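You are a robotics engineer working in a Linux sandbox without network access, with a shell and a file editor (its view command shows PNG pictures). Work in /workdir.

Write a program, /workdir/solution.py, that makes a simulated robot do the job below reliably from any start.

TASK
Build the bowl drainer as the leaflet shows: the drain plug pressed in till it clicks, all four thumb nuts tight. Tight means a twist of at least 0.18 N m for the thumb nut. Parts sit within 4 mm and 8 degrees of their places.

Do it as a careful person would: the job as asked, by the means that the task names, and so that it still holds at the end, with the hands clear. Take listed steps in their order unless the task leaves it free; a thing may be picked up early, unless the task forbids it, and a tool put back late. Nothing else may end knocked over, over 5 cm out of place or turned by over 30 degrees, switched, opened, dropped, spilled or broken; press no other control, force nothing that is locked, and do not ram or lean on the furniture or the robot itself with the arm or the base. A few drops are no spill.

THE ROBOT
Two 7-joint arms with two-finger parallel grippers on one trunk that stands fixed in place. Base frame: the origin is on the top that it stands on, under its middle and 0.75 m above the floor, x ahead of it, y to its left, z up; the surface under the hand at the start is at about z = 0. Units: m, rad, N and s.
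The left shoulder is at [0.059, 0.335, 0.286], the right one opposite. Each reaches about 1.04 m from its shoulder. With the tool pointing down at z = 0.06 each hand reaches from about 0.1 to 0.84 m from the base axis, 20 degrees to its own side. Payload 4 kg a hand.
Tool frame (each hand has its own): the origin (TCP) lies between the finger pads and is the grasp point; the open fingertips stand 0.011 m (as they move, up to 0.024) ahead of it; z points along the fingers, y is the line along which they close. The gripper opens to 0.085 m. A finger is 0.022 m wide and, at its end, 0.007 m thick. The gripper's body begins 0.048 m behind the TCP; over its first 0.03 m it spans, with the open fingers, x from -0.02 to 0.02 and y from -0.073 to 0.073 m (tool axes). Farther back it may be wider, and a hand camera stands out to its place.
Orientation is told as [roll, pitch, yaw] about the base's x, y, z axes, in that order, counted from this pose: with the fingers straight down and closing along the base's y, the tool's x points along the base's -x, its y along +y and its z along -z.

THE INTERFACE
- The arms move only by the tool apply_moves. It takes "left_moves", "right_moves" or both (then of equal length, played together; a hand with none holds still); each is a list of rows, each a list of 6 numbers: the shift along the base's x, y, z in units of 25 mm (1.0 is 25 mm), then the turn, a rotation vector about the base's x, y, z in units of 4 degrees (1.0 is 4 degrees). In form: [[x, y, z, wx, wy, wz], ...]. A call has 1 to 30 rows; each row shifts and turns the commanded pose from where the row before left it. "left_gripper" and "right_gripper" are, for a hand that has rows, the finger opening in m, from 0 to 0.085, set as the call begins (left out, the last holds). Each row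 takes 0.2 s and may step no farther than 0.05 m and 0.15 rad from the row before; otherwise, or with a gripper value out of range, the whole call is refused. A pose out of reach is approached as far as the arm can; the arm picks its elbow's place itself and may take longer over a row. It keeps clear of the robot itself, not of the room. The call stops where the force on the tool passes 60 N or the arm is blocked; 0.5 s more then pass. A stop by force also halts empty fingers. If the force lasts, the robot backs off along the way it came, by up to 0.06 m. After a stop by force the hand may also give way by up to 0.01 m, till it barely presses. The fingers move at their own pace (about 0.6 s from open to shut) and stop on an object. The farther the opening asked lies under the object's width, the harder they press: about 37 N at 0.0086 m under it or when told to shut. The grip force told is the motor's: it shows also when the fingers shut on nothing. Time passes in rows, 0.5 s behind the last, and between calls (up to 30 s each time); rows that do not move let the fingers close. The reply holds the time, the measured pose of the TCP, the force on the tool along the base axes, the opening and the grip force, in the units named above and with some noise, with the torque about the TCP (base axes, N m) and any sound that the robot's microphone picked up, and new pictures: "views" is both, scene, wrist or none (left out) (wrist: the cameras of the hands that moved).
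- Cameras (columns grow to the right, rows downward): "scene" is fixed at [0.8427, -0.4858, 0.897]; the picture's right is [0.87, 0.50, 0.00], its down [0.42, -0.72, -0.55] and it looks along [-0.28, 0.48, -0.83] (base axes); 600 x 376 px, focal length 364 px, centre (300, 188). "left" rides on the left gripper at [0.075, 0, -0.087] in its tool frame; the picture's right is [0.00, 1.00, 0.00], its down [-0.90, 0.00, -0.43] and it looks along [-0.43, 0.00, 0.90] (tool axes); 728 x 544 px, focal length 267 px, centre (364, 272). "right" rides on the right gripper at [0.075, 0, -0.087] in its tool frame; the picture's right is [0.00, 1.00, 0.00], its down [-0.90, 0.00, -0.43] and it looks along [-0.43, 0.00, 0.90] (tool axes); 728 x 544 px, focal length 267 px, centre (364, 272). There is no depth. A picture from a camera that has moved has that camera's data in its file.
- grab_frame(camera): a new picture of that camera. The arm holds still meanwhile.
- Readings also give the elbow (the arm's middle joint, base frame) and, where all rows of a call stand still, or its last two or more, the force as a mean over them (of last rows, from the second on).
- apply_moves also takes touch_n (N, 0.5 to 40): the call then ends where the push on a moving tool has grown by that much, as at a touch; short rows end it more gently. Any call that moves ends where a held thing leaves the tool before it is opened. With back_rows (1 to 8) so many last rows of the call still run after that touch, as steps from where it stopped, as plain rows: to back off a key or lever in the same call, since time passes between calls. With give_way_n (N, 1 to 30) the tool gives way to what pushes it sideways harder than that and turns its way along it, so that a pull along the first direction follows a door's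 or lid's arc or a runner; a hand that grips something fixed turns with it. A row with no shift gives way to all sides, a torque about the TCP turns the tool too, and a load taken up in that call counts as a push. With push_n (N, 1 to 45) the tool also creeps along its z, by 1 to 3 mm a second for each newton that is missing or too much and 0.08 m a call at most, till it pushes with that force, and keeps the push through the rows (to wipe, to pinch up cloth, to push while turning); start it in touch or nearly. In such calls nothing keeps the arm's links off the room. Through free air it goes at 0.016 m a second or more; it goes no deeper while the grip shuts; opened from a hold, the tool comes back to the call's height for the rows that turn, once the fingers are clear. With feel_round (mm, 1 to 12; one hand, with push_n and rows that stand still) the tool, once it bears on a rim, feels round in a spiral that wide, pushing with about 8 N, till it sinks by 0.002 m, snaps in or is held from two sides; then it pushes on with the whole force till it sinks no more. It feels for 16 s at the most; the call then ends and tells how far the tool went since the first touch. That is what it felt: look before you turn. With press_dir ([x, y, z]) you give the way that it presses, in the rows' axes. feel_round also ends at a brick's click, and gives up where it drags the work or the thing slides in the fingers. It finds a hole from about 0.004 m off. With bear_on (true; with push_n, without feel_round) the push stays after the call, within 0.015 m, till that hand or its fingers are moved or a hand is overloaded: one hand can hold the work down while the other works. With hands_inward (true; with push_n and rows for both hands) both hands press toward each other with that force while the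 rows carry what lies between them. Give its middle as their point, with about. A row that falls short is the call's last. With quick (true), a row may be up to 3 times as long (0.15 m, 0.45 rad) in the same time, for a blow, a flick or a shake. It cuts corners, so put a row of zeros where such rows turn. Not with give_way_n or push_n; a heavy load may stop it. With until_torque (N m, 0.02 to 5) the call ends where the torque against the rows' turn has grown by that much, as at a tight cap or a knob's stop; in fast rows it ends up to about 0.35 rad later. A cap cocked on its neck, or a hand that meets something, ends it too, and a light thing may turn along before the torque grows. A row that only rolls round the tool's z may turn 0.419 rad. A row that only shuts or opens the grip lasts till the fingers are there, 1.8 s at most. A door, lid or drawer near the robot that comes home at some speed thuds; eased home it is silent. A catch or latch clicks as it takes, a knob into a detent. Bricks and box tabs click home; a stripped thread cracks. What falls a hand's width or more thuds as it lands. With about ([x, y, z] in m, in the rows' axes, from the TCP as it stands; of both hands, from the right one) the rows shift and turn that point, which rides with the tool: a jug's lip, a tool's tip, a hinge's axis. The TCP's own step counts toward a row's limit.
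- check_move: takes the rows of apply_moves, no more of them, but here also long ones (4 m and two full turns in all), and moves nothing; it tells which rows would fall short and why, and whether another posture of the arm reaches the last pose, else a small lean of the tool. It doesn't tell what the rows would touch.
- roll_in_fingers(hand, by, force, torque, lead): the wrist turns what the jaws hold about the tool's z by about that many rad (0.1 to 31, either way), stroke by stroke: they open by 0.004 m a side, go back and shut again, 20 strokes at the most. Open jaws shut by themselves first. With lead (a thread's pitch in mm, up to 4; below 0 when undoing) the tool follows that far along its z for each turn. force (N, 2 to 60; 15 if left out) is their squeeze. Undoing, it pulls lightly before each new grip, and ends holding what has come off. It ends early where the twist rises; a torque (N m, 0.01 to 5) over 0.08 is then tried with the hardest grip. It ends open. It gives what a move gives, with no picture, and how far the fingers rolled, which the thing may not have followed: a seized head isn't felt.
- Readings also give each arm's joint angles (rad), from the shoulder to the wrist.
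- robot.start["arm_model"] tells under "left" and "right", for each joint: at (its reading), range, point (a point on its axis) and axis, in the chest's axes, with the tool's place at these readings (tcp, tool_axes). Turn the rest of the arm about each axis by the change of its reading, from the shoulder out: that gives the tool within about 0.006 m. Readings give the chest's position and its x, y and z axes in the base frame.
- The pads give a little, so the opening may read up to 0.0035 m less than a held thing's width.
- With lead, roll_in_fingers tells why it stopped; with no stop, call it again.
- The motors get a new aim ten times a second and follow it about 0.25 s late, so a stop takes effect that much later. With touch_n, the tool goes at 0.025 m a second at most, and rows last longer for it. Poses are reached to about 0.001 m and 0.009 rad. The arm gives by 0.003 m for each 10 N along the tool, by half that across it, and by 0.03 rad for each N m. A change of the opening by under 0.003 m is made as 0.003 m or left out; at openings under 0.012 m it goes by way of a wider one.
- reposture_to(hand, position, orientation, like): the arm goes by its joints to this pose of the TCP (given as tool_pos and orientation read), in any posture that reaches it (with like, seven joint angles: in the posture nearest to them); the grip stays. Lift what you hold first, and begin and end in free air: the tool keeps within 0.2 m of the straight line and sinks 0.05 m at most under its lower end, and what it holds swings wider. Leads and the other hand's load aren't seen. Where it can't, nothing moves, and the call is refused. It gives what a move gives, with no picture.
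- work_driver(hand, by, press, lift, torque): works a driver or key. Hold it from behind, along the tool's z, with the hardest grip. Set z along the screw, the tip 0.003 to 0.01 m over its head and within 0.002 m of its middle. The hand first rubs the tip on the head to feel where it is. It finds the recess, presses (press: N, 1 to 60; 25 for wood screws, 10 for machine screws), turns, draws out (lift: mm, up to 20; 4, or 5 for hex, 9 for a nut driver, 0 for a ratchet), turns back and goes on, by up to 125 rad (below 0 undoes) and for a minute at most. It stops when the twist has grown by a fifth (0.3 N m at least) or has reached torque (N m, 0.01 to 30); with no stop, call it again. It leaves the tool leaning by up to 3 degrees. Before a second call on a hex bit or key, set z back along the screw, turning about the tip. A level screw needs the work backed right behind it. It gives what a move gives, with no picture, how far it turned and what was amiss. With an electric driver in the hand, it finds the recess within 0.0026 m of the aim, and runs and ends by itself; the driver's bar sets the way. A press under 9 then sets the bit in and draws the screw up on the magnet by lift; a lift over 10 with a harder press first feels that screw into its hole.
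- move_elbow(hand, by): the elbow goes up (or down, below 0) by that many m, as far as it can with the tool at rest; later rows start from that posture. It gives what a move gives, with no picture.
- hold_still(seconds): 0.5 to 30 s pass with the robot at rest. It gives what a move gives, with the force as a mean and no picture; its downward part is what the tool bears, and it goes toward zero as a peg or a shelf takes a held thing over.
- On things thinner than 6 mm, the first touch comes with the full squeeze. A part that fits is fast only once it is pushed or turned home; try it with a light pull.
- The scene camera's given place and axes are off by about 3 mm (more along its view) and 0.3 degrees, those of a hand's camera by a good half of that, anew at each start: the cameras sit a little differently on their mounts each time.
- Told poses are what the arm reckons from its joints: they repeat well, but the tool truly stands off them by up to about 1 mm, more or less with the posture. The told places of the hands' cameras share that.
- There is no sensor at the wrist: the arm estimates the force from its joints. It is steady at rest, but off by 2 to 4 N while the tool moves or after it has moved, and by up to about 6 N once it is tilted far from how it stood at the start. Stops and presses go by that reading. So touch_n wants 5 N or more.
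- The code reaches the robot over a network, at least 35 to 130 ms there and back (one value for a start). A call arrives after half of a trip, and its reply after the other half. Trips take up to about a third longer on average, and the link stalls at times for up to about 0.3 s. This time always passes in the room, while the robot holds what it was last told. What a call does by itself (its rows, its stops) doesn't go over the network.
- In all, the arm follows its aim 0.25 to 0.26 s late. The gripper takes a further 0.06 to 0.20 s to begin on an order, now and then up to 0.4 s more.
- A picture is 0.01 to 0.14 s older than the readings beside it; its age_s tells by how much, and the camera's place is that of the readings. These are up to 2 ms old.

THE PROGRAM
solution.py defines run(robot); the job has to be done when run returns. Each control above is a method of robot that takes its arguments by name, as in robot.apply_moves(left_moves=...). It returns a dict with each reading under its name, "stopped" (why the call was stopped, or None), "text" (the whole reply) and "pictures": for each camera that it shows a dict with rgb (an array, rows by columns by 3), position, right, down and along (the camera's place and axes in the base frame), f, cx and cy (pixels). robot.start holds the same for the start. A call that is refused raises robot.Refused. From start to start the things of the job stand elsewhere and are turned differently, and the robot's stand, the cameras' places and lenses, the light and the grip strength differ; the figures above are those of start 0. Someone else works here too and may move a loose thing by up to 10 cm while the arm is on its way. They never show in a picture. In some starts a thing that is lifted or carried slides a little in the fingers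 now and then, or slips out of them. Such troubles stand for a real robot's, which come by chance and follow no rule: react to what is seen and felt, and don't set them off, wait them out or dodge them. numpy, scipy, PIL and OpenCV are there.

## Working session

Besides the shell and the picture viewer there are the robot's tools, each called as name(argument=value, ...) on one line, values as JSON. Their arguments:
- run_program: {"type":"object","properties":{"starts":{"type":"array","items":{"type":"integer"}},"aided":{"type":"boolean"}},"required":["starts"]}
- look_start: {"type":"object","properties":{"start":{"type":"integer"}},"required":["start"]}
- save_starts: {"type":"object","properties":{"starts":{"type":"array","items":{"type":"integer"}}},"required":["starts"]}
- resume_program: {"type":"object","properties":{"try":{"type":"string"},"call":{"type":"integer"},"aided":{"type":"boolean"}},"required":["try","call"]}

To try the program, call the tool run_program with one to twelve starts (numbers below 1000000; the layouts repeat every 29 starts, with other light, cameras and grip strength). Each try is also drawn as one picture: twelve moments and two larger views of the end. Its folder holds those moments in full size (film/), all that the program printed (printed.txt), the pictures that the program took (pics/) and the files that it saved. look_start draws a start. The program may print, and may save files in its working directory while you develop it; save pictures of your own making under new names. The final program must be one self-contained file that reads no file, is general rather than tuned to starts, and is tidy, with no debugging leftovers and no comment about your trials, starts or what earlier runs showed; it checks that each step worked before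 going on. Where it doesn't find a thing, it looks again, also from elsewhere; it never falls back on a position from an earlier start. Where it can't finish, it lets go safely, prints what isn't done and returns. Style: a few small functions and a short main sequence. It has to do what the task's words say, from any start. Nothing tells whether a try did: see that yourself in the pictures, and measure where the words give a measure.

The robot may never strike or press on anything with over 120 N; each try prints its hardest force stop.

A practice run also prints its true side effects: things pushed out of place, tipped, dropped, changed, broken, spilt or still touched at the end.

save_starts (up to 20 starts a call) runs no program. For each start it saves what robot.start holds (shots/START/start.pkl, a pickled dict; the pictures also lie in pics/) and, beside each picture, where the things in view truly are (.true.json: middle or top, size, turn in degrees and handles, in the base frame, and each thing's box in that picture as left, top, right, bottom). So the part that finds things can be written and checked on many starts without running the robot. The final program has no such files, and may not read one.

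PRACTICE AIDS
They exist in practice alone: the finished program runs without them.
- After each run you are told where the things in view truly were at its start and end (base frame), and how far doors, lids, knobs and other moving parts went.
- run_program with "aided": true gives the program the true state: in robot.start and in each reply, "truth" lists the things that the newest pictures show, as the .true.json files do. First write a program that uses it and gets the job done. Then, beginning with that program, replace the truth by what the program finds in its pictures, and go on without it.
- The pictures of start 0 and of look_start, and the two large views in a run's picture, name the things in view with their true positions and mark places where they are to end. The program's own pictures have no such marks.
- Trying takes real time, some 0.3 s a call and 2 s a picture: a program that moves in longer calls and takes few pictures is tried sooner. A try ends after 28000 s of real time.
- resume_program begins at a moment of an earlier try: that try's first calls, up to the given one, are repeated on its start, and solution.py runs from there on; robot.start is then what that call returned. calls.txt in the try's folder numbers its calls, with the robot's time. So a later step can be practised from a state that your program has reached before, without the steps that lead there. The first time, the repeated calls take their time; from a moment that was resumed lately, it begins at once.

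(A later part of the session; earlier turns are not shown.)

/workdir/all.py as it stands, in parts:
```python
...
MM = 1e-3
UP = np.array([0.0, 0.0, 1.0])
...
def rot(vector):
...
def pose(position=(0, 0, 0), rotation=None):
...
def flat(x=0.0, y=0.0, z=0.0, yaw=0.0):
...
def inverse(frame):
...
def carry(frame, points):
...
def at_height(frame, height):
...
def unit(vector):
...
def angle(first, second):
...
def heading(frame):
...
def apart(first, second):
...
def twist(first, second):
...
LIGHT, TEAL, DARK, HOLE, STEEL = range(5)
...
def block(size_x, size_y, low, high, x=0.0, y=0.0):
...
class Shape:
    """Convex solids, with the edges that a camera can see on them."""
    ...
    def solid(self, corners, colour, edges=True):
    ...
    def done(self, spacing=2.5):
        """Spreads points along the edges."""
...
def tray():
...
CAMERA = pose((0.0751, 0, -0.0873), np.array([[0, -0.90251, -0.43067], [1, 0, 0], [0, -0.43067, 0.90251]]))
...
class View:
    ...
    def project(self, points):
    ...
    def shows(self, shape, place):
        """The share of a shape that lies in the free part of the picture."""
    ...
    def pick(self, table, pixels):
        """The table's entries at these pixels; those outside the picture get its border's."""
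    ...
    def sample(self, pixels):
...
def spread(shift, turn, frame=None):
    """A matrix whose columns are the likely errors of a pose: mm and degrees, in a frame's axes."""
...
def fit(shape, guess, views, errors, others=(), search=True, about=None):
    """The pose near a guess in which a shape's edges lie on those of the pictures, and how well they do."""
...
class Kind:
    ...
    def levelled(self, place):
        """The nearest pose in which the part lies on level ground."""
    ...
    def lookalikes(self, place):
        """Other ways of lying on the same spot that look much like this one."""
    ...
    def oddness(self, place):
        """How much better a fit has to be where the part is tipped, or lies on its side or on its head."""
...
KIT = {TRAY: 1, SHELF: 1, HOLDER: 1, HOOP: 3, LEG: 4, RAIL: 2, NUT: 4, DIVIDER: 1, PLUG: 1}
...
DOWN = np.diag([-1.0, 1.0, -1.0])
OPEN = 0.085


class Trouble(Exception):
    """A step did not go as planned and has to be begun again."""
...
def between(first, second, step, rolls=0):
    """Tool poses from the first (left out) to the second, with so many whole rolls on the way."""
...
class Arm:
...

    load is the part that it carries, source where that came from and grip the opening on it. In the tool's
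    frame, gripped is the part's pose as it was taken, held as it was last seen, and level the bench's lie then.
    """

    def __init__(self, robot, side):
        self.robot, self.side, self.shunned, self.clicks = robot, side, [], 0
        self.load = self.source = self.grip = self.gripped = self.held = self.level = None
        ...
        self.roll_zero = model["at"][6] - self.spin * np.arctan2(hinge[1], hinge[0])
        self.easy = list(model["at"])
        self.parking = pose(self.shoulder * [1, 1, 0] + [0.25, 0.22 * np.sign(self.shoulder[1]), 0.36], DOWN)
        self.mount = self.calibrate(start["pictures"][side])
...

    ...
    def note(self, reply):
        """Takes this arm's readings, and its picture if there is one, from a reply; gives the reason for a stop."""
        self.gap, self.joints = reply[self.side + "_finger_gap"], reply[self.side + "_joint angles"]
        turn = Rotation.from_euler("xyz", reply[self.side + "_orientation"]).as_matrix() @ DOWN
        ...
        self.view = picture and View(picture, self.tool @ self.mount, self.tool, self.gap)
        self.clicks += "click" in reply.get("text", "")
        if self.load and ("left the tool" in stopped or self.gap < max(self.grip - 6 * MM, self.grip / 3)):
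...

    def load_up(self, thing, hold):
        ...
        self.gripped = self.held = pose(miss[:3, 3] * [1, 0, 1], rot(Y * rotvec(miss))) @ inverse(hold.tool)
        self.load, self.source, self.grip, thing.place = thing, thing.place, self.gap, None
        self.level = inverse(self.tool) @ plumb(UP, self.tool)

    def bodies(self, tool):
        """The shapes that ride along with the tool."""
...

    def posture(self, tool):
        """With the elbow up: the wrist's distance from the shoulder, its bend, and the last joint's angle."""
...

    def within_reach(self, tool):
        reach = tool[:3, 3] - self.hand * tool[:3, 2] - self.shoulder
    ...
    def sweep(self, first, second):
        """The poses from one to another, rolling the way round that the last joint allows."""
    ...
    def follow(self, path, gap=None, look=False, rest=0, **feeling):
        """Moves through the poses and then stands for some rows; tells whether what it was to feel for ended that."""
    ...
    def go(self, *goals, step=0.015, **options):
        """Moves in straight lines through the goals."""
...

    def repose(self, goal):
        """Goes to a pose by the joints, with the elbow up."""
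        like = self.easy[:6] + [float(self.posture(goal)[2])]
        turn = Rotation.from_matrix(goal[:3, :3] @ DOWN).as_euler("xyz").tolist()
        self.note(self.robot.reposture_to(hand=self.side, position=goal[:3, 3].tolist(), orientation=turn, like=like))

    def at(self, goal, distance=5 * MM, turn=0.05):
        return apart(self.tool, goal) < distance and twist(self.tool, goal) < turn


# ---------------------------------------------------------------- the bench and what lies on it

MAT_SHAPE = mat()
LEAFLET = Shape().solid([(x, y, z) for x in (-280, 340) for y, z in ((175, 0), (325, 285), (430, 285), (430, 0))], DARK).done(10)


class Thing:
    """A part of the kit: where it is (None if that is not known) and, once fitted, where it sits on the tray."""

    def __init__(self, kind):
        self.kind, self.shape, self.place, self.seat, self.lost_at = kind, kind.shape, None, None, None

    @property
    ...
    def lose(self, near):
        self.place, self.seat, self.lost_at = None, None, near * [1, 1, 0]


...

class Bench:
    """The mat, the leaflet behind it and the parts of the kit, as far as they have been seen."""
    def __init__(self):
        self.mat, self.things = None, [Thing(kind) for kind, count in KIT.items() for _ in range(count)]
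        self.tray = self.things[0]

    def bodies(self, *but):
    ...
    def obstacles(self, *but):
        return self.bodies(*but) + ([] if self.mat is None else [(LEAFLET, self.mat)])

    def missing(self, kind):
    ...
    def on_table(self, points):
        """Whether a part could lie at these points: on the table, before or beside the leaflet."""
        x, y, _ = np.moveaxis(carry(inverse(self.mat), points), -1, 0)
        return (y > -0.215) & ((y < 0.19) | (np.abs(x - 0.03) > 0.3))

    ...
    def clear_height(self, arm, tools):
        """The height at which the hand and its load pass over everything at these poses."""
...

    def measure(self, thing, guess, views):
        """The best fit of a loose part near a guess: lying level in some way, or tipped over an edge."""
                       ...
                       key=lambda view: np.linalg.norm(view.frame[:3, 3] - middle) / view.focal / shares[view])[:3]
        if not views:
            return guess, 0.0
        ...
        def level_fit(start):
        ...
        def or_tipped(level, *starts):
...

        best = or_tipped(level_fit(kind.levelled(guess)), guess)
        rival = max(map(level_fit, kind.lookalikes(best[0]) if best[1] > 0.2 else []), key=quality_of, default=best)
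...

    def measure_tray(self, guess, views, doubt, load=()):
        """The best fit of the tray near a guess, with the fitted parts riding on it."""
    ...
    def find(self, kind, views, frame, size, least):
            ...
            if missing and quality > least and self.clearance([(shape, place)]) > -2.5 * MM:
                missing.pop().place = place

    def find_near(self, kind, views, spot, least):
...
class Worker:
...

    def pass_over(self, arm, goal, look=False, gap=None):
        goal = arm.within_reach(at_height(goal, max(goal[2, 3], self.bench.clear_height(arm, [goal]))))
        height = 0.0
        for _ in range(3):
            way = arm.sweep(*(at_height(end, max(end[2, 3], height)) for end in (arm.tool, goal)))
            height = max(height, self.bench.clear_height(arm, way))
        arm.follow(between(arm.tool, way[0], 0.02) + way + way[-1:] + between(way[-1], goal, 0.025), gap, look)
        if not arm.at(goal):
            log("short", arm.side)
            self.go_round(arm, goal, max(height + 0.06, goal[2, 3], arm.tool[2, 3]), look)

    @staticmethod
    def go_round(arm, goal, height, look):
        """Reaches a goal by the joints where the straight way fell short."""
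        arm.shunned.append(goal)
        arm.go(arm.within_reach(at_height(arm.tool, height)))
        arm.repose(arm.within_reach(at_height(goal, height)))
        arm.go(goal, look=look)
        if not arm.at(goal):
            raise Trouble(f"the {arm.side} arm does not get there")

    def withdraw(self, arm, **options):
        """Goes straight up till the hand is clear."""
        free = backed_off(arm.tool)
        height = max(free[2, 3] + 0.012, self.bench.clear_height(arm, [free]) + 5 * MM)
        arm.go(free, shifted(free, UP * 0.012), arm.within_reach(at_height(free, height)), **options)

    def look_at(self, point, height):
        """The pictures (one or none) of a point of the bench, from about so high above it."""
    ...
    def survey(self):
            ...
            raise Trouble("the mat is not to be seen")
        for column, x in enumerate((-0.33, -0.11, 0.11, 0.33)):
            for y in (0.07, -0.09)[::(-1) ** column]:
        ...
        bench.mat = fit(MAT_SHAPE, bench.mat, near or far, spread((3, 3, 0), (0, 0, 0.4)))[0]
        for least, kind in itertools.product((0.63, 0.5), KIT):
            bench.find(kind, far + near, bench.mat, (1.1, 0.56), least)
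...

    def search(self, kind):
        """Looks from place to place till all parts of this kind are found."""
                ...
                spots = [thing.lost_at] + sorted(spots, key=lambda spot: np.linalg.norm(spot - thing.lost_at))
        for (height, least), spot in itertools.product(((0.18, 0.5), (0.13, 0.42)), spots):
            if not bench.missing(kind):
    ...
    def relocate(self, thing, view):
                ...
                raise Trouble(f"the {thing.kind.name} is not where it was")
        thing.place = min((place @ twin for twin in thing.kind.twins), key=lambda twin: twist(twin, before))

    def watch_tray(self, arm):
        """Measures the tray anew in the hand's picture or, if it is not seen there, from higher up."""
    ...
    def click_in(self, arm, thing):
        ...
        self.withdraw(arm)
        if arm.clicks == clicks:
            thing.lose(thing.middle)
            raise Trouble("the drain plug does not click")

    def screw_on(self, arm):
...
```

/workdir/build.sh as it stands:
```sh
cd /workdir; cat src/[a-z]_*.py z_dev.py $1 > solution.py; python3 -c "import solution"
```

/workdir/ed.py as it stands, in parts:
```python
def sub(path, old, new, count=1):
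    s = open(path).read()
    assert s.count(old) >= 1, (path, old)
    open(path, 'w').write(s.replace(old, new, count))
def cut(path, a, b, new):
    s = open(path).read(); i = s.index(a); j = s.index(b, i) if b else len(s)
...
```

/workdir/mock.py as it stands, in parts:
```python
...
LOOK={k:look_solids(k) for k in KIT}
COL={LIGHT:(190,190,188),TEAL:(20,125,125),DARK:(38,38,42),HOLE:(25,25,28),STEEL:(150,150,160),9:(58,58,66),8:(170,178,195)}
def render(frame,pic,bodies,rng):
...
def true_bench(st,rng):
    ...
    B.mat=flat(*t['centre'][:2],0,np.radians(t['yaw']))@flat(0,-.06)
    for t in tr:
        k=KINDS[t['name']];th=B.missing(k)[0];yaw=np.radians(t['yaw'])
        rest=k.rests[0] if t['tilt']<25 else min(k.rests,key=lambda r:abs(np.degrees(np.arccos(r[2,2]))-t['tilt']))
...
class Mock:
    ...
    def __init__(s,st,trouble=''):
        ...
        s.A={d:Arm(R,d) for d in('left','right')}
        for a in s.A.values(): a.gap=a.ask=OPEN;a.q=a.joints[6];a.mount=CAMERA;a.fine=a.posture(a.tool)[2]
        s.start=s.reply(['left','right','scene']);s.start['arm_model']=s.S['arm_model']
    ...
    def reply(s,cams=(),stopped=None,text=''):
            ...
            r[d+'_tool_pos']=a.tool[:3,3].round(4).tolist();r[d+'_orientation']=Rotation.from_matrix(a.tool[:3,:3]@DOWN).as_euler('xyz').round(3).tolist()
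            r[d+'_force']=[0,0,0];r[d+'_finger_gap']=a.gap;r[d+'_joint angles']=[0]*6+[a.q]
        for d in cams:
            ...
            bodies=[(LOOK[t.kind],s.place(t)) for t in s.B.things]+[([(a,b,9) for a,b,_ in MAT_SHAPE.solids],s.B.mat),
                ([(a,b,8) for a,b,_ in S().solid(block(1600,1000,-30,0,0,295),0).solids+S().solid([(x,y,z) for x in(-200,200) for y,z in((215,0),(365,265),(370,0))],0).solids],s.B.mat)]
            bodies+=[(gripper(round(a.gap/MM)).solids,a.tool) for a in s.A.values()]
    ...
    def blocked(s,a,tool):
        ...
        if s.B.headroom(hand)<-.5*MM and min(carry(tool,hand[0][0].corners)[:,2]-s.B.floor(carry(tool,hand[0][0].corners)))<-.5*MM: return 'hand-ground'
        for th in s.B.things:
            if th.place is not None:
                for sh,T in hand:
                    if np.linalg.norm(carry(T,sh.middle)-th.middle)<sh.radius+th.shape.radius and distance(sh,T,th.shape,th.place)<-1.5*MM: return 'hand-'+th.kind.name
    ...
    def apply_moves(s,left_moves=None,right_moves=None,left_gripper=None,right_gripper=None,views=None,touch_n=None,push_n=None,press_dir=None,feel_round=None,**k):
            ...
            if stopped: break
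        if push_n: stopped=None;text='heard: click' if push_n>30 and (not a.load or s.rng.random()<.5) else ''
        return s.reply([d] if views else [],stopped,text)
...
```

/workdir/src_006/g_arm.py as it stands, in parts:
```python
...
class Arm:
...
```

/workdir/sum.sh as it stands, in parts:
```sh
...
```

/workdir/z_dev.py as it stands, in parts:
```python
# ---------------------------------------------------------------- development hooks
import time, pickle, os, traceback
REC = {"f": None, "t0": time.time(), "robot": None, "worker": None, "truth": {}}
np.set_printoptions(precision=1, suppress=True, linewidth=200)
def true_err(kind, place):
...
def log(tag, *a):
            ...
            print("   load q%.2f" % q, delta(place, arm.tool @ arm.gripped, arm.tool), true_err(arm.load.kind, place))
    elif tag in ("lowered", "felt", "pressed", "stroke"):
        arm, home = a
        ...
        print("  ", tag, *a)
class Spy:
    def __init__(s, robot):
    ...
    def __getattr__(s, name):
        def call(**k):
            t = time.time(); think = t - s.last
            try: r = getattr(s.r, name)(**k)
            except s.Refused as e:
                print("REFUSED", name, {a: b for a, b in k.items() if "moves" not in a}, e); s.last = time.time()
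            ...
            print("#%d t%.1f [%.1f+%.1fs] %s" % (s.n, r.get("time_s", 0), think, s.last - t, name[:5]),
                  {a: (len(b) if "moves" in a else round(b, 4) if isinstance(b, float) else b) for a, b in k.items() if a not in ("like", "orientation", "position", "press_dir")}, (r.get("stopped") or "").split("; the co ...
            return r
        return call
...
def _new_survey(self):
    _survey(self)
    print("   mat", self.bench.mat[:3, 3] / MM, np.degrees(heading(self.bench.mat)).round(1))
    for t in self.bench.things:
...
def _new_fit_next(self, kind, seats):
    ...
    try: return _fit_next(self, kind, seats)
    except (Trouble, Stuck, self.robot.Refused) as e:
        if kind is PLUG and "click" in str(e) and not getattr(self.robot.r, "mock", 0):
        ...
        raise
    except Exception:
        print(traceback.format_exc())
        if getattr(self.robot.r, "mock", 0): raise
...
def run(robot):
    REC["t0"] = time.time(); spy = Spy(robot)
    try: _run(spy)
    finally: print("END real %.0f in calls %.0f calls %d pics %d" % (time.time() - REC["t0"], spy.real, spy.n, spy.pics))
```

View /workdir/v/a.png

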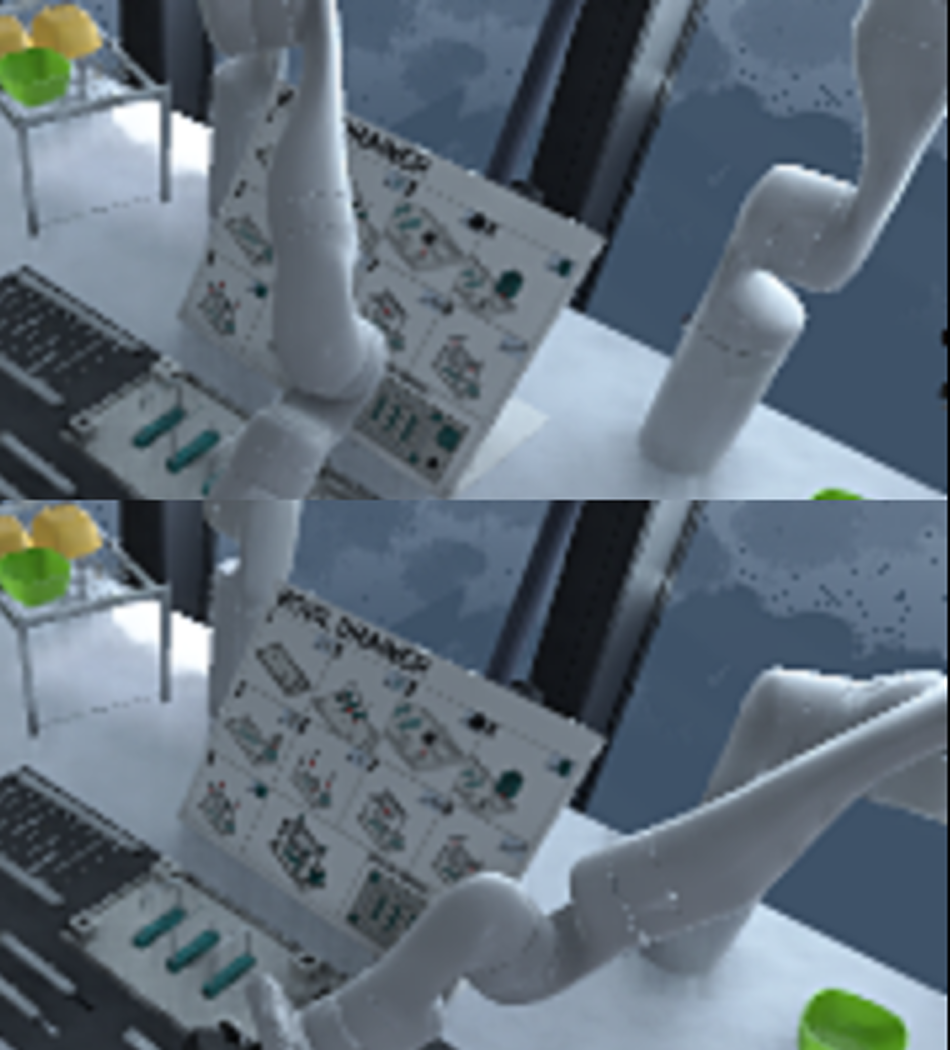

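```bash
cd /workdir && python3 - <<'E'
from ed import *
# leaflet
cut(H,'LEAFLET = Shape()','\n\nclass Thing','''LEAFLET = Shape().solid([(x, y, z) for x in (-222, 222) for y, z in ((-12, 0), (142, 272), (168, 272), (240, 0))], DARK).done(10)
LEAFLET_TOP = [(x, 0.152, 0.264) for x in np.linspace(-0.21, 0.21, 15)]
DRAWINGS = [(-155, 48, 55, 50), (-25, 55, 80, 65), (125, 50, 130, 68), (-152, 128, 80, 40), (-50, 125, 65, 40), (50, 130, 60, 50),
            (150, 128, 60, 45), (-155, 218, 80, 40), (-50, 218, 85, 45), (50, 220, 80, 45), (152, 220, 60, 45), (-98, 290, 210, 20)]
''')
sub(H,'''    """A part of the kit: where it is (None if that is not known) and, once fitted, where it sits on the tray."""

    def __init__(self, kind):
        self.kind, self.shape, self.place, self.seat, self.lost_at = kind, kind.shape, None, None, None
''','''    """A part of the kit: where it is (None if that is not known), the pictures of it there, and its seat on the tray."""

    def __init__(self, kind):
        self.kind, self.shape, self.views = kind, kind.shape, []
        self.place = self.seat = self.lost_at = None
''')
sub(H,"        self.place, self.seat, self.lost_at = None, None, near * [1, 1, 0]\n","        self.place, self.seat, self.lost_at, self.views = None, None, near * [1, 1, 0], []\n")
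sub(H,'''class Bench:''','''def best_views(shape, place, views):
    """Those three of the pictures that show a placed shape best."""
    middle, shares = carry(place, shape.middle), {view: view.shows(shape, place) for view in views}
    return sorted((view for view in views if shares[view] > 0.35),
                  key=lambda view: np.linalg.norm(view.frame[:3, 3] - middle) / view.focal / shares[view])[:3]


class Bench:''')
sub(H,"        self.mat, self.things = None, [Thing(kind) for kind, count in KIT.items() for _ in range(count)]\n        self.tray = self.things[0]",
"        self.things = [Thing(kind) for kind, count in KIT.items() for _ in range(count)]\n        self.tray, self.mat, self.leaflet = self.things[0], None, None")
sub(H,"([] if self.mat is None else [(LEAFLET, self.mat)])","([] if self.leaflet is None else [(LEAFLET, self.leaflet)])")
sub(H,'''        x, y, _ = np.moveaxis(carry(inverse(self.mat), points), -1, 0)
        return (y > -0.215) & ((y < 0.19) | (np.abs(x - 0.03) > 0.3))''','''        x, y, _ = np.moveaxis(carry(inverse(self.leaflet), points), -1, 0)
        return (carry(inverse(self.mat), points)[..., 1] > -0.215) & ((y < 0) | (np.abs(x) > 0.22))''')
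cut(H,'    def measure(self','        if not views:','''    def find_leaflet(self, views):
        """Finds the leaflet, which leans behind the mat, by the lay-out of its drawings."""
        x, y = np.meshgrid(np.arange(-450, 451, 5), np.arange(5, 306, 5))
        pattern = sum((np.abs(x - a) <= w / 2) & (np.abs(y - b) <= h / 2) for a, b, w, h in DRAWINGS)[:, 48:-48].astype(np.float32)
        sheet, fits = np.dstack([x, y, 0 * x]) @ rot(X * np.pi / 3).T * MM, []
        for back, yaw in itertools.product(np.arange(0.165, 0.25, 0.007), np.radians(np.arange(-12, 13, 3))):
            frame, ink = self.mat @ flat(0, back, 0, yaw), 0
            for view in views:
                pixels = view.project(carry(frame, sheet))[0]
                grey, free = np.log(view.sample(pixels)[..., 0] + 10), view.pick(view.free, pixels).astype(np.float32)
                ink += free * np.clip(cv2.blur(grey * free, (15, 15)) / (cv2.blur(free, (15, 15)) + 0.01) - grey, -0.2, 0.2)
            score = cv2.matchTemplate(ink, pattern - cv2.blur(pattern, (15, 15)), cv2.TM_CCOEFF_NORMED)[0]
            fits.append((frame @ flat((score.argmax() - 48) * 5 * MM), score.max()))
        self.leaflet = max(fits, key=quality_of)[0]

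    def measure(self, thing, guess, views):
        """The best fit of a loose part near a guess: lying level in some way, or tipped over an edge."""
        kind, shape, others, views = thing.kind, thing.shape, self.bodies(thing), best_views(thing.shape, guess, views)
''')
cut(H,'        best = or_tipped(level_fit','    def measure_tray','''        def backing(fitted):
            earlier = [fit(shape, fitted[0], [view], spread(2, 3), others)[1] - kind.oddness(fitted[0]) for view in thing.views]
            return fitted[1] + sum(earlier) + 0.01 * (1 + len(earlier)) * (fitted is first)

        first = or_tipped(level_fit(kind.levelled(guess)), guess)
        rivals = [first] + [level_fit(start) for start in kind.lookalikes(first[0]) if first[1] > 0.2]
        close = [rival for rival in rivals if rival[1] > max(map(quality_of, rivals)) - 0.12]
        best = max(close, key=backing) if len(close) > 1 else close[0]
        return first if best is first else or_tipped(best)

''')
sub(H,"                missing.pop().place = place\n","                thing = missing.pop()\n                thing.place, thing.views = place, best_views(shape, place, views)\n")
sub(W,"key=lambda twin: twist(twin, before))\n","key=lambda twin: twist(twin, before))\n        thing.views = [view] + thing.views[:2]\n")
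sub(A,"thing.place = thing, thing.place, self.gap, None\n","thing.place, thing.views = thing, thing.place, self.gap, None, []\n")
# arm
sub(A,'self.clicks += "click" in reply.get("text", "")','self.clicks += any(sound in reply.get("text", "") for sound in ("click", "snap"))')
sub(A,'self.gap, self.joints = reply[self.side + "_finger_gap"], reply[self.side + "_joint angles"]','self.gap, self.joints, self.elbow = (reply[f"{self.side}_{name}"] for name in ("finger_gap", "joint angles", "elbow"))')
sub(A,'''        self.easy = list(model["at"])\n''','')
sub(A,"[0.25, 0.22 * np.sign(self.shoulder[1]), 0.36]","[0.35, 0.28 * np.sign(self.shoulder[1]), HIGH]")
sub(A,"OPEN = 0.085\n","OPEN = 0.085\nHIGH = 0.36  # m: a hand at this height is over everything on the table\n")
sub(A,"self.robot, self.side, self.shunned, self.clicks = robot, side, [], 0","self.robot, self.side, self.shunned, self.clicks, self.ledge = robot, side, [], 0, None")
sub(A,'''held as it was last seen, and level the bench's lie then.
''','''held as it was last seen, and level the bench's lie then.
    ledge holds points along the leaflet's top, over which the upper arm has to pass.
''')
cut(A,'    def posture(self','    def within_reach','''    def links(self, tool):
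        """With the elbow up: the upper arm and the forearm, as vectors."""
        reach = tool[:3, 3] - self.hand * tool[:3, 2] - self.shoulder
        distance = np.sqrt(reach @ reach)
        way = reach / distance
        along = min(1.0, max(-1.0, (self.upper ** 2 - self.fore ** 2 + distance ** 2) / (2 * distance * self.upper)))
        upper = self.upper * (way * along + (UP - way * way[2]) * np.sqrt((1 - along ** 2) / (1.0001 - way[2] ** 2)))
        return upper, reach - upper

    def posture(self, tool):
        """With the elbow up: the wrist's distance from the shoulder, its bend, and the last joint's angle."""
        upper, fore = self.links(tool)
        x, y, z = fore @ tool[:3, :3]
        roll = self.roll_zero + self.spin * np.arctan2(-x, y)
        return np.linalg.norm(upper + fore), np.arctan2(np.hypot(x, y), z), (roll + np.pi) % (2 * np.pi) - np.pi

    def leeway(self, tool):
        """How far the upper arm's axis stays from the leaflet."""
        if self.ledge is None:
            return np.inf
        way, points = self.links(tool)[0] / self.upper, self.ledge - self.shoulder
        return np.linalg.norm(points - np.clip(points @ way, 0.05, self.upper)[:, None] * way, axis=1).min()

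    def strain(self, tool):
        """How awkward a pose is for this arm; infinite where it is out of reach."""
        distance, bend, roll = self.posture(tool)
        fits = 0.26 < distance < 0.715 and 0.2 < bend < 1.92 and abs(roll) < 2.9 and tool[2, 2] < -0.4
        leeway = self.leeway(tool) if fits else 0
        if leeway < 0.073:
            return np.inf
        return (max(0, distance - 0.66) / 0.03 + max(0, 0.33 - distance) / 0.04 + max(0, 0.095 - leeway) / 0.006
                + max(0, bend - 1.7) / 0.1 + max(0, 0.55 - bend) / 0.1 + max(0, abs(roll) - 2.6) / 0.2 + abs(roll) / 20
                + sum(4 for other in self.shunned if apart(tool, other) < 0.02 and twist(tool, other) < 0.15))

''')
cut(A,'    def repose','    def at(','''    def repose(self, goal):
        """Goes to a pose by the joints, with the elbow up, if there is a way."""
        x, y, _ = sum(self.links(goal))
        like = [float(np.arctan2(y, x)), 0.5, 0.0, 1.3, 0.0, 1.3, float(self.posture(goal)[2])]
        turn = Rotation.from_matrix(goal[:3, :3] @ DOWN).as_euler("xyz").tolist()
        with contextlib.suppress(self.robot.Refused):
            self.note(self.robot.reposture_to(hand=self.side, position=goal[:3, 3].tolist(), orientation=turn, like=like))

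    def lift_elbow(self):
        """Brings the elbow back up where it has sagged to one side."""
        sag = self.shoulder + self.links(self.tool)[0] - self.elbow
        if np.linalg.norm(sag) > 0.06:
            with contextlib.suppress(self.robot.Refused):
                self.note(self.robot.move_elbow(hand=self.side, by=float(max(sag[2], 0) + 0.01)))

''')
cut(W,'    def pass_over','    def withdraw','''    def pass_over(self, arm, goal, look=False, gap=None):
        goal = arm.within_reach(at_height(goal, max(goal[2, 3], self.bench.clear_height(arm, [goal]))))
        if arm.joints[1] < -0.15 and not arm.load:
            self.go_round(arm, arm.tool)
        arm.lift_elbow()
        height = 0.0
        for _ in range(4):
            way = arm.sweep(*(at_height(end, max(end[2, 3], height)) for end in (arm.tool, goal)))
            tightest = min(way, key=arm.leeway)
            height = max(height, self.bench.clear_height(arm, way), tightest[2, 3] + 4 * max(0.085 - arm.leeway(tightest), -1))
        arm.follow(between(arm.tool, way[0], 0.02) + way, gap)
        if not arm.at(way[-1], 0.015, 0.1):
            log("short", arm, way[-1])
            arm.shunned.append(goal)
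            self.go_round(arm, goal)
        arm.lift_elbow()
        arm.go(at_height(goal, arm.tool[2, 3]), goal, step=0.025, look=look)
        if not arm.at(goal, 8 * MM):
            log("short", arm, goal)
            raise Trouble(f"the {arm.side} arm does not get there")

    @staticmethod
    def go_round(arm, goal):
        """Goes high up and on to above a goal by the joints, where they are wound up or the straight way fell short."""
        arm.go(arm.within_reach(at_height(arm.tool, HIGH)), step=0.03)
        arm.repose(arm.within_reach(at_height(goal, HIGH)))

''')
sub(W,"tightest[2, 3] + 4 * max(0.085 - arm.leeway(tightest), -1))","(tightest[2, 3] + 0.04) * (arm.leeway(tightest) < 0.08))")
sub(W,'''        for column, x in enumerate((-0.33''','''        self.place_leaflet(far)
        for column, x in enumerate((-0.33''')
sub(W,'''        for least, kind in itertools.product((0.63''','''        self.place_leaflet(far + near)
        for least, kind in itertools.product((0.63''')
sub(W,'''    def search(self''','''    def place_leaflet(self, views):
        self.bench.find_leaflet(views)
        for arm in self.arms:
            arm.ledge = carry(self.bench.leaflet, LEAFLET_TOP)

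    def search(self''')
sub(W,"((0.18, 0.5), (0.13, 0.42))","((0.18, 0.55), (0.13, 0.5))")
sub(W,'''        if arm.clicks == clicks:
            thing.lose(thing.middle)
            raise Trouble("the drain plug does not click")
''','''        if arm.clicks == clicks:
            print("The drain plug is pressed down as far as it goes, but no click was heard.")
''')
# dev
sub(Z,'("lowered", "felt", "pressed", "stroke")','("lowered", "felt", "pressed", "stroke", "short")')
cut(Z,'''    except (Trouble, Stuck, self.robot.Refused) as e:''','    except Exception','''    except (Trouble, Stuck, self.robot.Refused): raise
''')
sub(Z,'''            t = time.time(); think = t - s.last
''','''            t = time.time(); think = t - s.last
            if t - REC["t0"] > LIMIT: raise SystemError
''')
sub(Z,'''    except Exception:
        print(traceback''','''    except SystemError: raise
    except Exception:
        print(traceback''')
sub(Z,"    try: _run(spy)\n","    try: _run(spy)\n    except SystemError: print('DEV: out of time')\n")
sub(Z,"import time, pickle, os, traceback\n","import time, pickle, os, traceback\nLIMIT = 2700\n")
sub(Z,'''extra[:600])
''','''extra[:600], joints_text(k, r))
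''')
sub(Z,'class Spy:','''def joints_text(k, r):
    side = k.get("hand") or ("left" if "left_moves" in k else "right")
    w = REC["worker"]
    if getattr(w, "arms", None) is None or "chest axes" not in r: return ""
    arm = w.arms[side == "right"]; tool = pose(r[side + "_tool_pos"], Rotation.from_euler("xyz", r[side + "_orientation"]).as_matrix() @ DOWN)
    up, fore = arm.links(tool); way = unit(up + fore); e = np.array(r[side + "_elbow"]) - arm.shoulder; e -= way * (e @ way); u = up - way * (up @ way)
    return "@ p%s q%s sw%.0f lee%.0f" % (np.round(tool[:3, 3] / MM).astype(int).tolist(), np.round(r[side + "_joint angles"], 2).tolist(), np.degrees(np.arctan2(np.cross(u, e) @ way, u @ e)), min(arm.leeway(tool), 9) / MM)
class Spy:''')
sub(Z,'''    print("   mat",''','''    print("   leaflet", (inverse(self.bench.mat) @ self.bench.leaflet)[:2, 3] / MM, np.degrees(heading(inverse(self.bench.mat) @ self.bench.leaflet)).round(1))
    print("   mat",''')
# mock
sub(M,"    for t in tr:\n        k=KINDS","    B.leaflet=pickle.load(open('/workdir/leaflets.pkl','rb'))[st%29]\n    for t in tr:\n        k=KINDS")
sub(M,"+S().solid([(x,y,z) for x in(-200,200) for y,z in((215,0),(365,265),(370,0))],0).solids],s.B.mat)]","],s.B.mat),(SHEET,s.B.leaflet@pose(rotation=rot(X*np.pi/3)))]")
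sub(M,"LOOK={","SHEET=[(a,b,8) for a,b,_ in S().solid(block(420,300,-3,0,0,155),0).solids]+[S().solid(block(w,h,0,.2,a,b),0).solids[0][:2]+(7,) for a,b,w,h in DRAWINGS]\nLOOK={")
sub(M,"9:(58,58,66),","9:(58,58,66),7:(130,135,140),")
sub(M,"8:(170,178,195)","8:(195,205,225)")
sub(M,"r[d+'_joint angles']=[0]*6+[a.q]","r[d+'_joint angles']=[0]*6+[a.q];r[d+'_elbow']=a.shoulder+a.links(a.tool)[0]")
sub(M,"a.mount=CAMERA;","a.mount=CAMERA;a.ledge=carry(s.B.leaflet,LEAFLET_TOP);")
sub(M,"        for th in s.B.things:\n            if th.place is not None:\n                for sh,T in hand:","        if a.leeway(tool)<.07: return 'upper arm'\n        if min(distance(sh,T,LEAFLET,s.B.leaflet) for sh,T in hand)<-.008: return 'leaflet'\n        for th in s.B.things:\n            if th.place is not None:\n                for sh,T in hand:")
sub(M,"'heard: click'","'heard: snap'")
E
sh build.sh; sh sum.sh v/r1.txt v/r14.txt v/r7.txt | uniq -c | cut -c1-200 | head -70; grep -B6 -A3 "fell short" v/r25.txt | cut -c1-200 | head -30
```

```text
      1    plan wire hoop 2.45 left 
      1    plan wire hoop 0.82 right 
      1    plan wire hoop 1.7 left 
      1    plan drain plug 0.03 left 
      1    plan spoon holder 0.04 left 
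      1    plan cross divider 0.1 left 
      1    plan rack leg 1.1 left 
      1    plan rack leg 1.12 left 
      1    plan rack leg 1.41 left 
      1    plan rack leg 1.45 right 
      1    plan wire shelf 1.19 right 
      9 ** HIT load-thing
      1 Once more, as the wire shelf does not go in.
      1 ** HIT load-thing
      1    plan wire shelf 0.63 right 
      1 Once more, as the wire shelf lies otherwise than it seemed.
      1    plan wire shelf 1.19 right 
      9 ** HIT load-thing
      1 Once more, as the wire shelf does not go in.
      1 ** HIT load-thing
      1    plan wire shelf 1.04 right 
      1 Once more, as the wire shelf lies otherwise than it seemed.
      1    plan wire shelf 1.24 right 
      9 ** HIT load-thing
      1 Once more, as the wire shelf does not go in.
      1 ** HIT load-thing
      1    plan wire shelf 1.04 right 
      1 Once more, as the wire shelf lies otherwise than it seemed.
      1    plan wire shelf 1.3 right 
      9 ** HIT load-thing
      1 Once more, as the wire shelf does not go in.
      1 ** HIT load-thing
      1    plan wire shelf 1.04 right 
      1 Once more, as the wire shelf lies otherwise than it seemed.
      1    plan wire shelf 2.12 right 
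      9 ** HIT load-thing
      1 Once more, as the wire shelf does not go in.
      1 ** HIT load-thing
      1    plan wire shelf 1.04 right 
      1 Once more, as the wire shelf lies otherwise than it seemed.
      1    plan wire shelf 2.27 right 
      9 ** HIT load-thing
      1 Once more, as the wire shelf does not go in.
      1 Stopped, as the same step went wrong too often. Not fitted: wire shelf, side rail, thumb nut.
      1 ** HIT load-thing
      1 END real 123 in calls 47 calls 290 pics 84
      1 RESULT 1 sim 143 real 123 unseated ['wire shelf', 'side rail', 'side rail', 'thumb nut', 'thumb nut', 'thumb nut', 'thumb nut'] hits Counter({'load-thing(touch)': 60, 'dropped wire shelf 7': 4
      1    plan wire hoop 1.9 right 
      1    plan wire hoop 2.54 right 
      1    plan wire hoop 0.89 right 
      1    plan drain plug 0.03 right 
      1    plan spoon holder 0.02 right 
      1    plan cross divider 0.11 right 
      1    plan rack leg 1.1 right 
      1    plan rack leg 1.13 right 
      1    plan rack leg 1.51 right 
      1    plan rack leg 2.06 right 
      3 ** HIT load-thing
      1    plan wire shelf 2.96 right 
      1    plan side rail 0.55 right 
     13 Once more, as no way to take the side rail to its place.
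      1 Stopped, as the same step went wrong too often. Not fitted: side rail, thumb nut.
      1 END real 185 in calls 30 calls 160 pics 70
      1 RESULT 14 sim 221 real 185 unseated ['side rail', 'thumb nut', 'thumb nut', 'thumb nut', 'thumb nut'] hits Counter({'load-thing(touch)': 3})
      1    plan wire hoop 2.38 right 
      1    plan wire hoop 2.72 left 
      1    plan wire hoop 1.53 left 
      1    plan drain plug 0.03 left 
      1    plan spoon holder 0.04 left 
      1    plan cross divider 0.1 left 
#1 t6.6 [0.6+0.1s] apply {'left_moves': 30}  
#2 t11.0 [0.0+0.0s] apply {'left_moves': 19}  
#3 t13.1 [0.1+0.0s] apply {'right_moves': 30, 'right_gripper': 0.085}  row fell short 0.53 1.21 -3.57
#4 t14.4 [0.0+0.3s] apply {'right_moves': 6, 'right_gripper': 0.085, 'views': 'wrist'}  row fell short 0.52 1.17 -3.55
   short right
#5 t15.2 [0.0+0.0s] apply {'right_moves': 1}  
#6 t19.2 [0.0+0.0s] repos {'hand': 'right'}  
--
   tray drip tray q0.77 d[-0.6 -0.1 -0.3] r[-0.  0.  0.] err [-0.1 -0.2  0.2] tilt 0/0
   inspect thumb nut q0.93 d[ 0.4  0.3 -0.2] r[ 0.1 -0.8  0.5] err [ 0.2  0.  -0.2] tilt 1/0
Fitted: 4 x thumb nut.
#258 t613.3 [0.2+0.0s] apply {'right_moves': 30}  
#259 t618.7 [0.0+0.0s] apply {'right_moves': 24}  
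END real 90 in calls 29 calls 259 pics 76
RESULT 25 sim 619 real 90 unseated [] hits Counter({'row fell short 0.53 1.21 -3.57': 1, 'row fell short 0.52 1.17 -3.55': 1})
```

```bash
cd /workdir; ls; wc -l src/*.py z_dev.py mock.py; cat build.sh runall.sh sum.sh clean.sh ed.py
```

```text
all.py
build.sh
cal.py
clean.sh
dev.py
dims.pkl
dims.py
dims0.pkl
ed.py
leaflets.pkl
lib.py
loads.pkl
mock.py
mont.py
pics
runall.sh
runs
shots
solution.py
src
src_006
start0
sum.sh
t1.py
t10.py
t11.py
t12.py
t2.py
t3.py
t4.py
t5.py
t6.py
t7.py
t8.py
t9.py
v
z_dev.py
   78 src/a_geom.py
  123 src/b_shape.py
  107 src/c_parts.py
  192 src/d_view.py
   84 src/e_find.py
   98 src/f_kinds.py
  189 src/g_arm.py
  248 src/h_world.py
   64 src/i_plan.py
  342 src/j_work.py
   88 z_dev.py
  192 mock.py
 1805 total
cd /workdir; cat src/[a-z]_*.py z_dev.py $1 > solution.py; python3 -c "import solution"
# usage: runall.sh tag starts...
tag=$1; shift
printf '%s\n' "$@" | xargs -P ${J:-2} -I{} sh -c "python3 mock.py {} > v/${tag}{}.txt 2>&1"
grep -hE "plan|Once more|Stopped|HIT|RESULT|END|short|Error|Trace|found.*None|\*\*" "$@" | cut -c1-250
sed -E "s/(left|right) joints allow a turn about the tool's z of: \[[^]]*\]( \| )?//; s/; the commanded pose now lies on the row's line, as far along as the tool got//g; s/\| stopped in row.*//; s/the force on the tool changed by as much as was asked/TOUCH/; s/stopped in row [0-9]+ \((left|right) hand\): the force on the tool changed by as much as was asked//; s/hardest press of base, trunk or arm so far/HARD/; s/_moves//; s/'//g; s/, views: wrist/ V/; s/(left|right)_gripper/g/; s/stops so far/st/; s/apply //" "$@" | grep -vE '^#[0-9]+ t[0-9.]+ \[[^]]*\] \{(left|right): [0-9]+(, g: [0-9.]+)?( V)?\} *(HARD: [0-9]+ N \| st: [0-9]+)? *$' | awk '/^   load/{if(l){l=0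;next} l=1} {print}'
def sub(path, old, new, count=1):
    s = open(path).read()
    assert s.count(old) >= 1, (path, old)
    open(path, 'w').write(s.replace(old, new, count))
def cut(path, a, b, new):
    s = open(path).read(); i = s.index(a); j = s.index(b, i) if b else len(s)
    open(path, 'w').write(s[:i] + new + s[j:])
W='src/j_work.py'; H='src/h_world.py'; K='src/f_kinds.py'; A='src/g_arm.py'; P='src/i_plan.py'; Z='z_dev.py'; M='mock.py'; V='src/d_view.py'; F='src/e_find.py'; C='src/c_parts.py'
```

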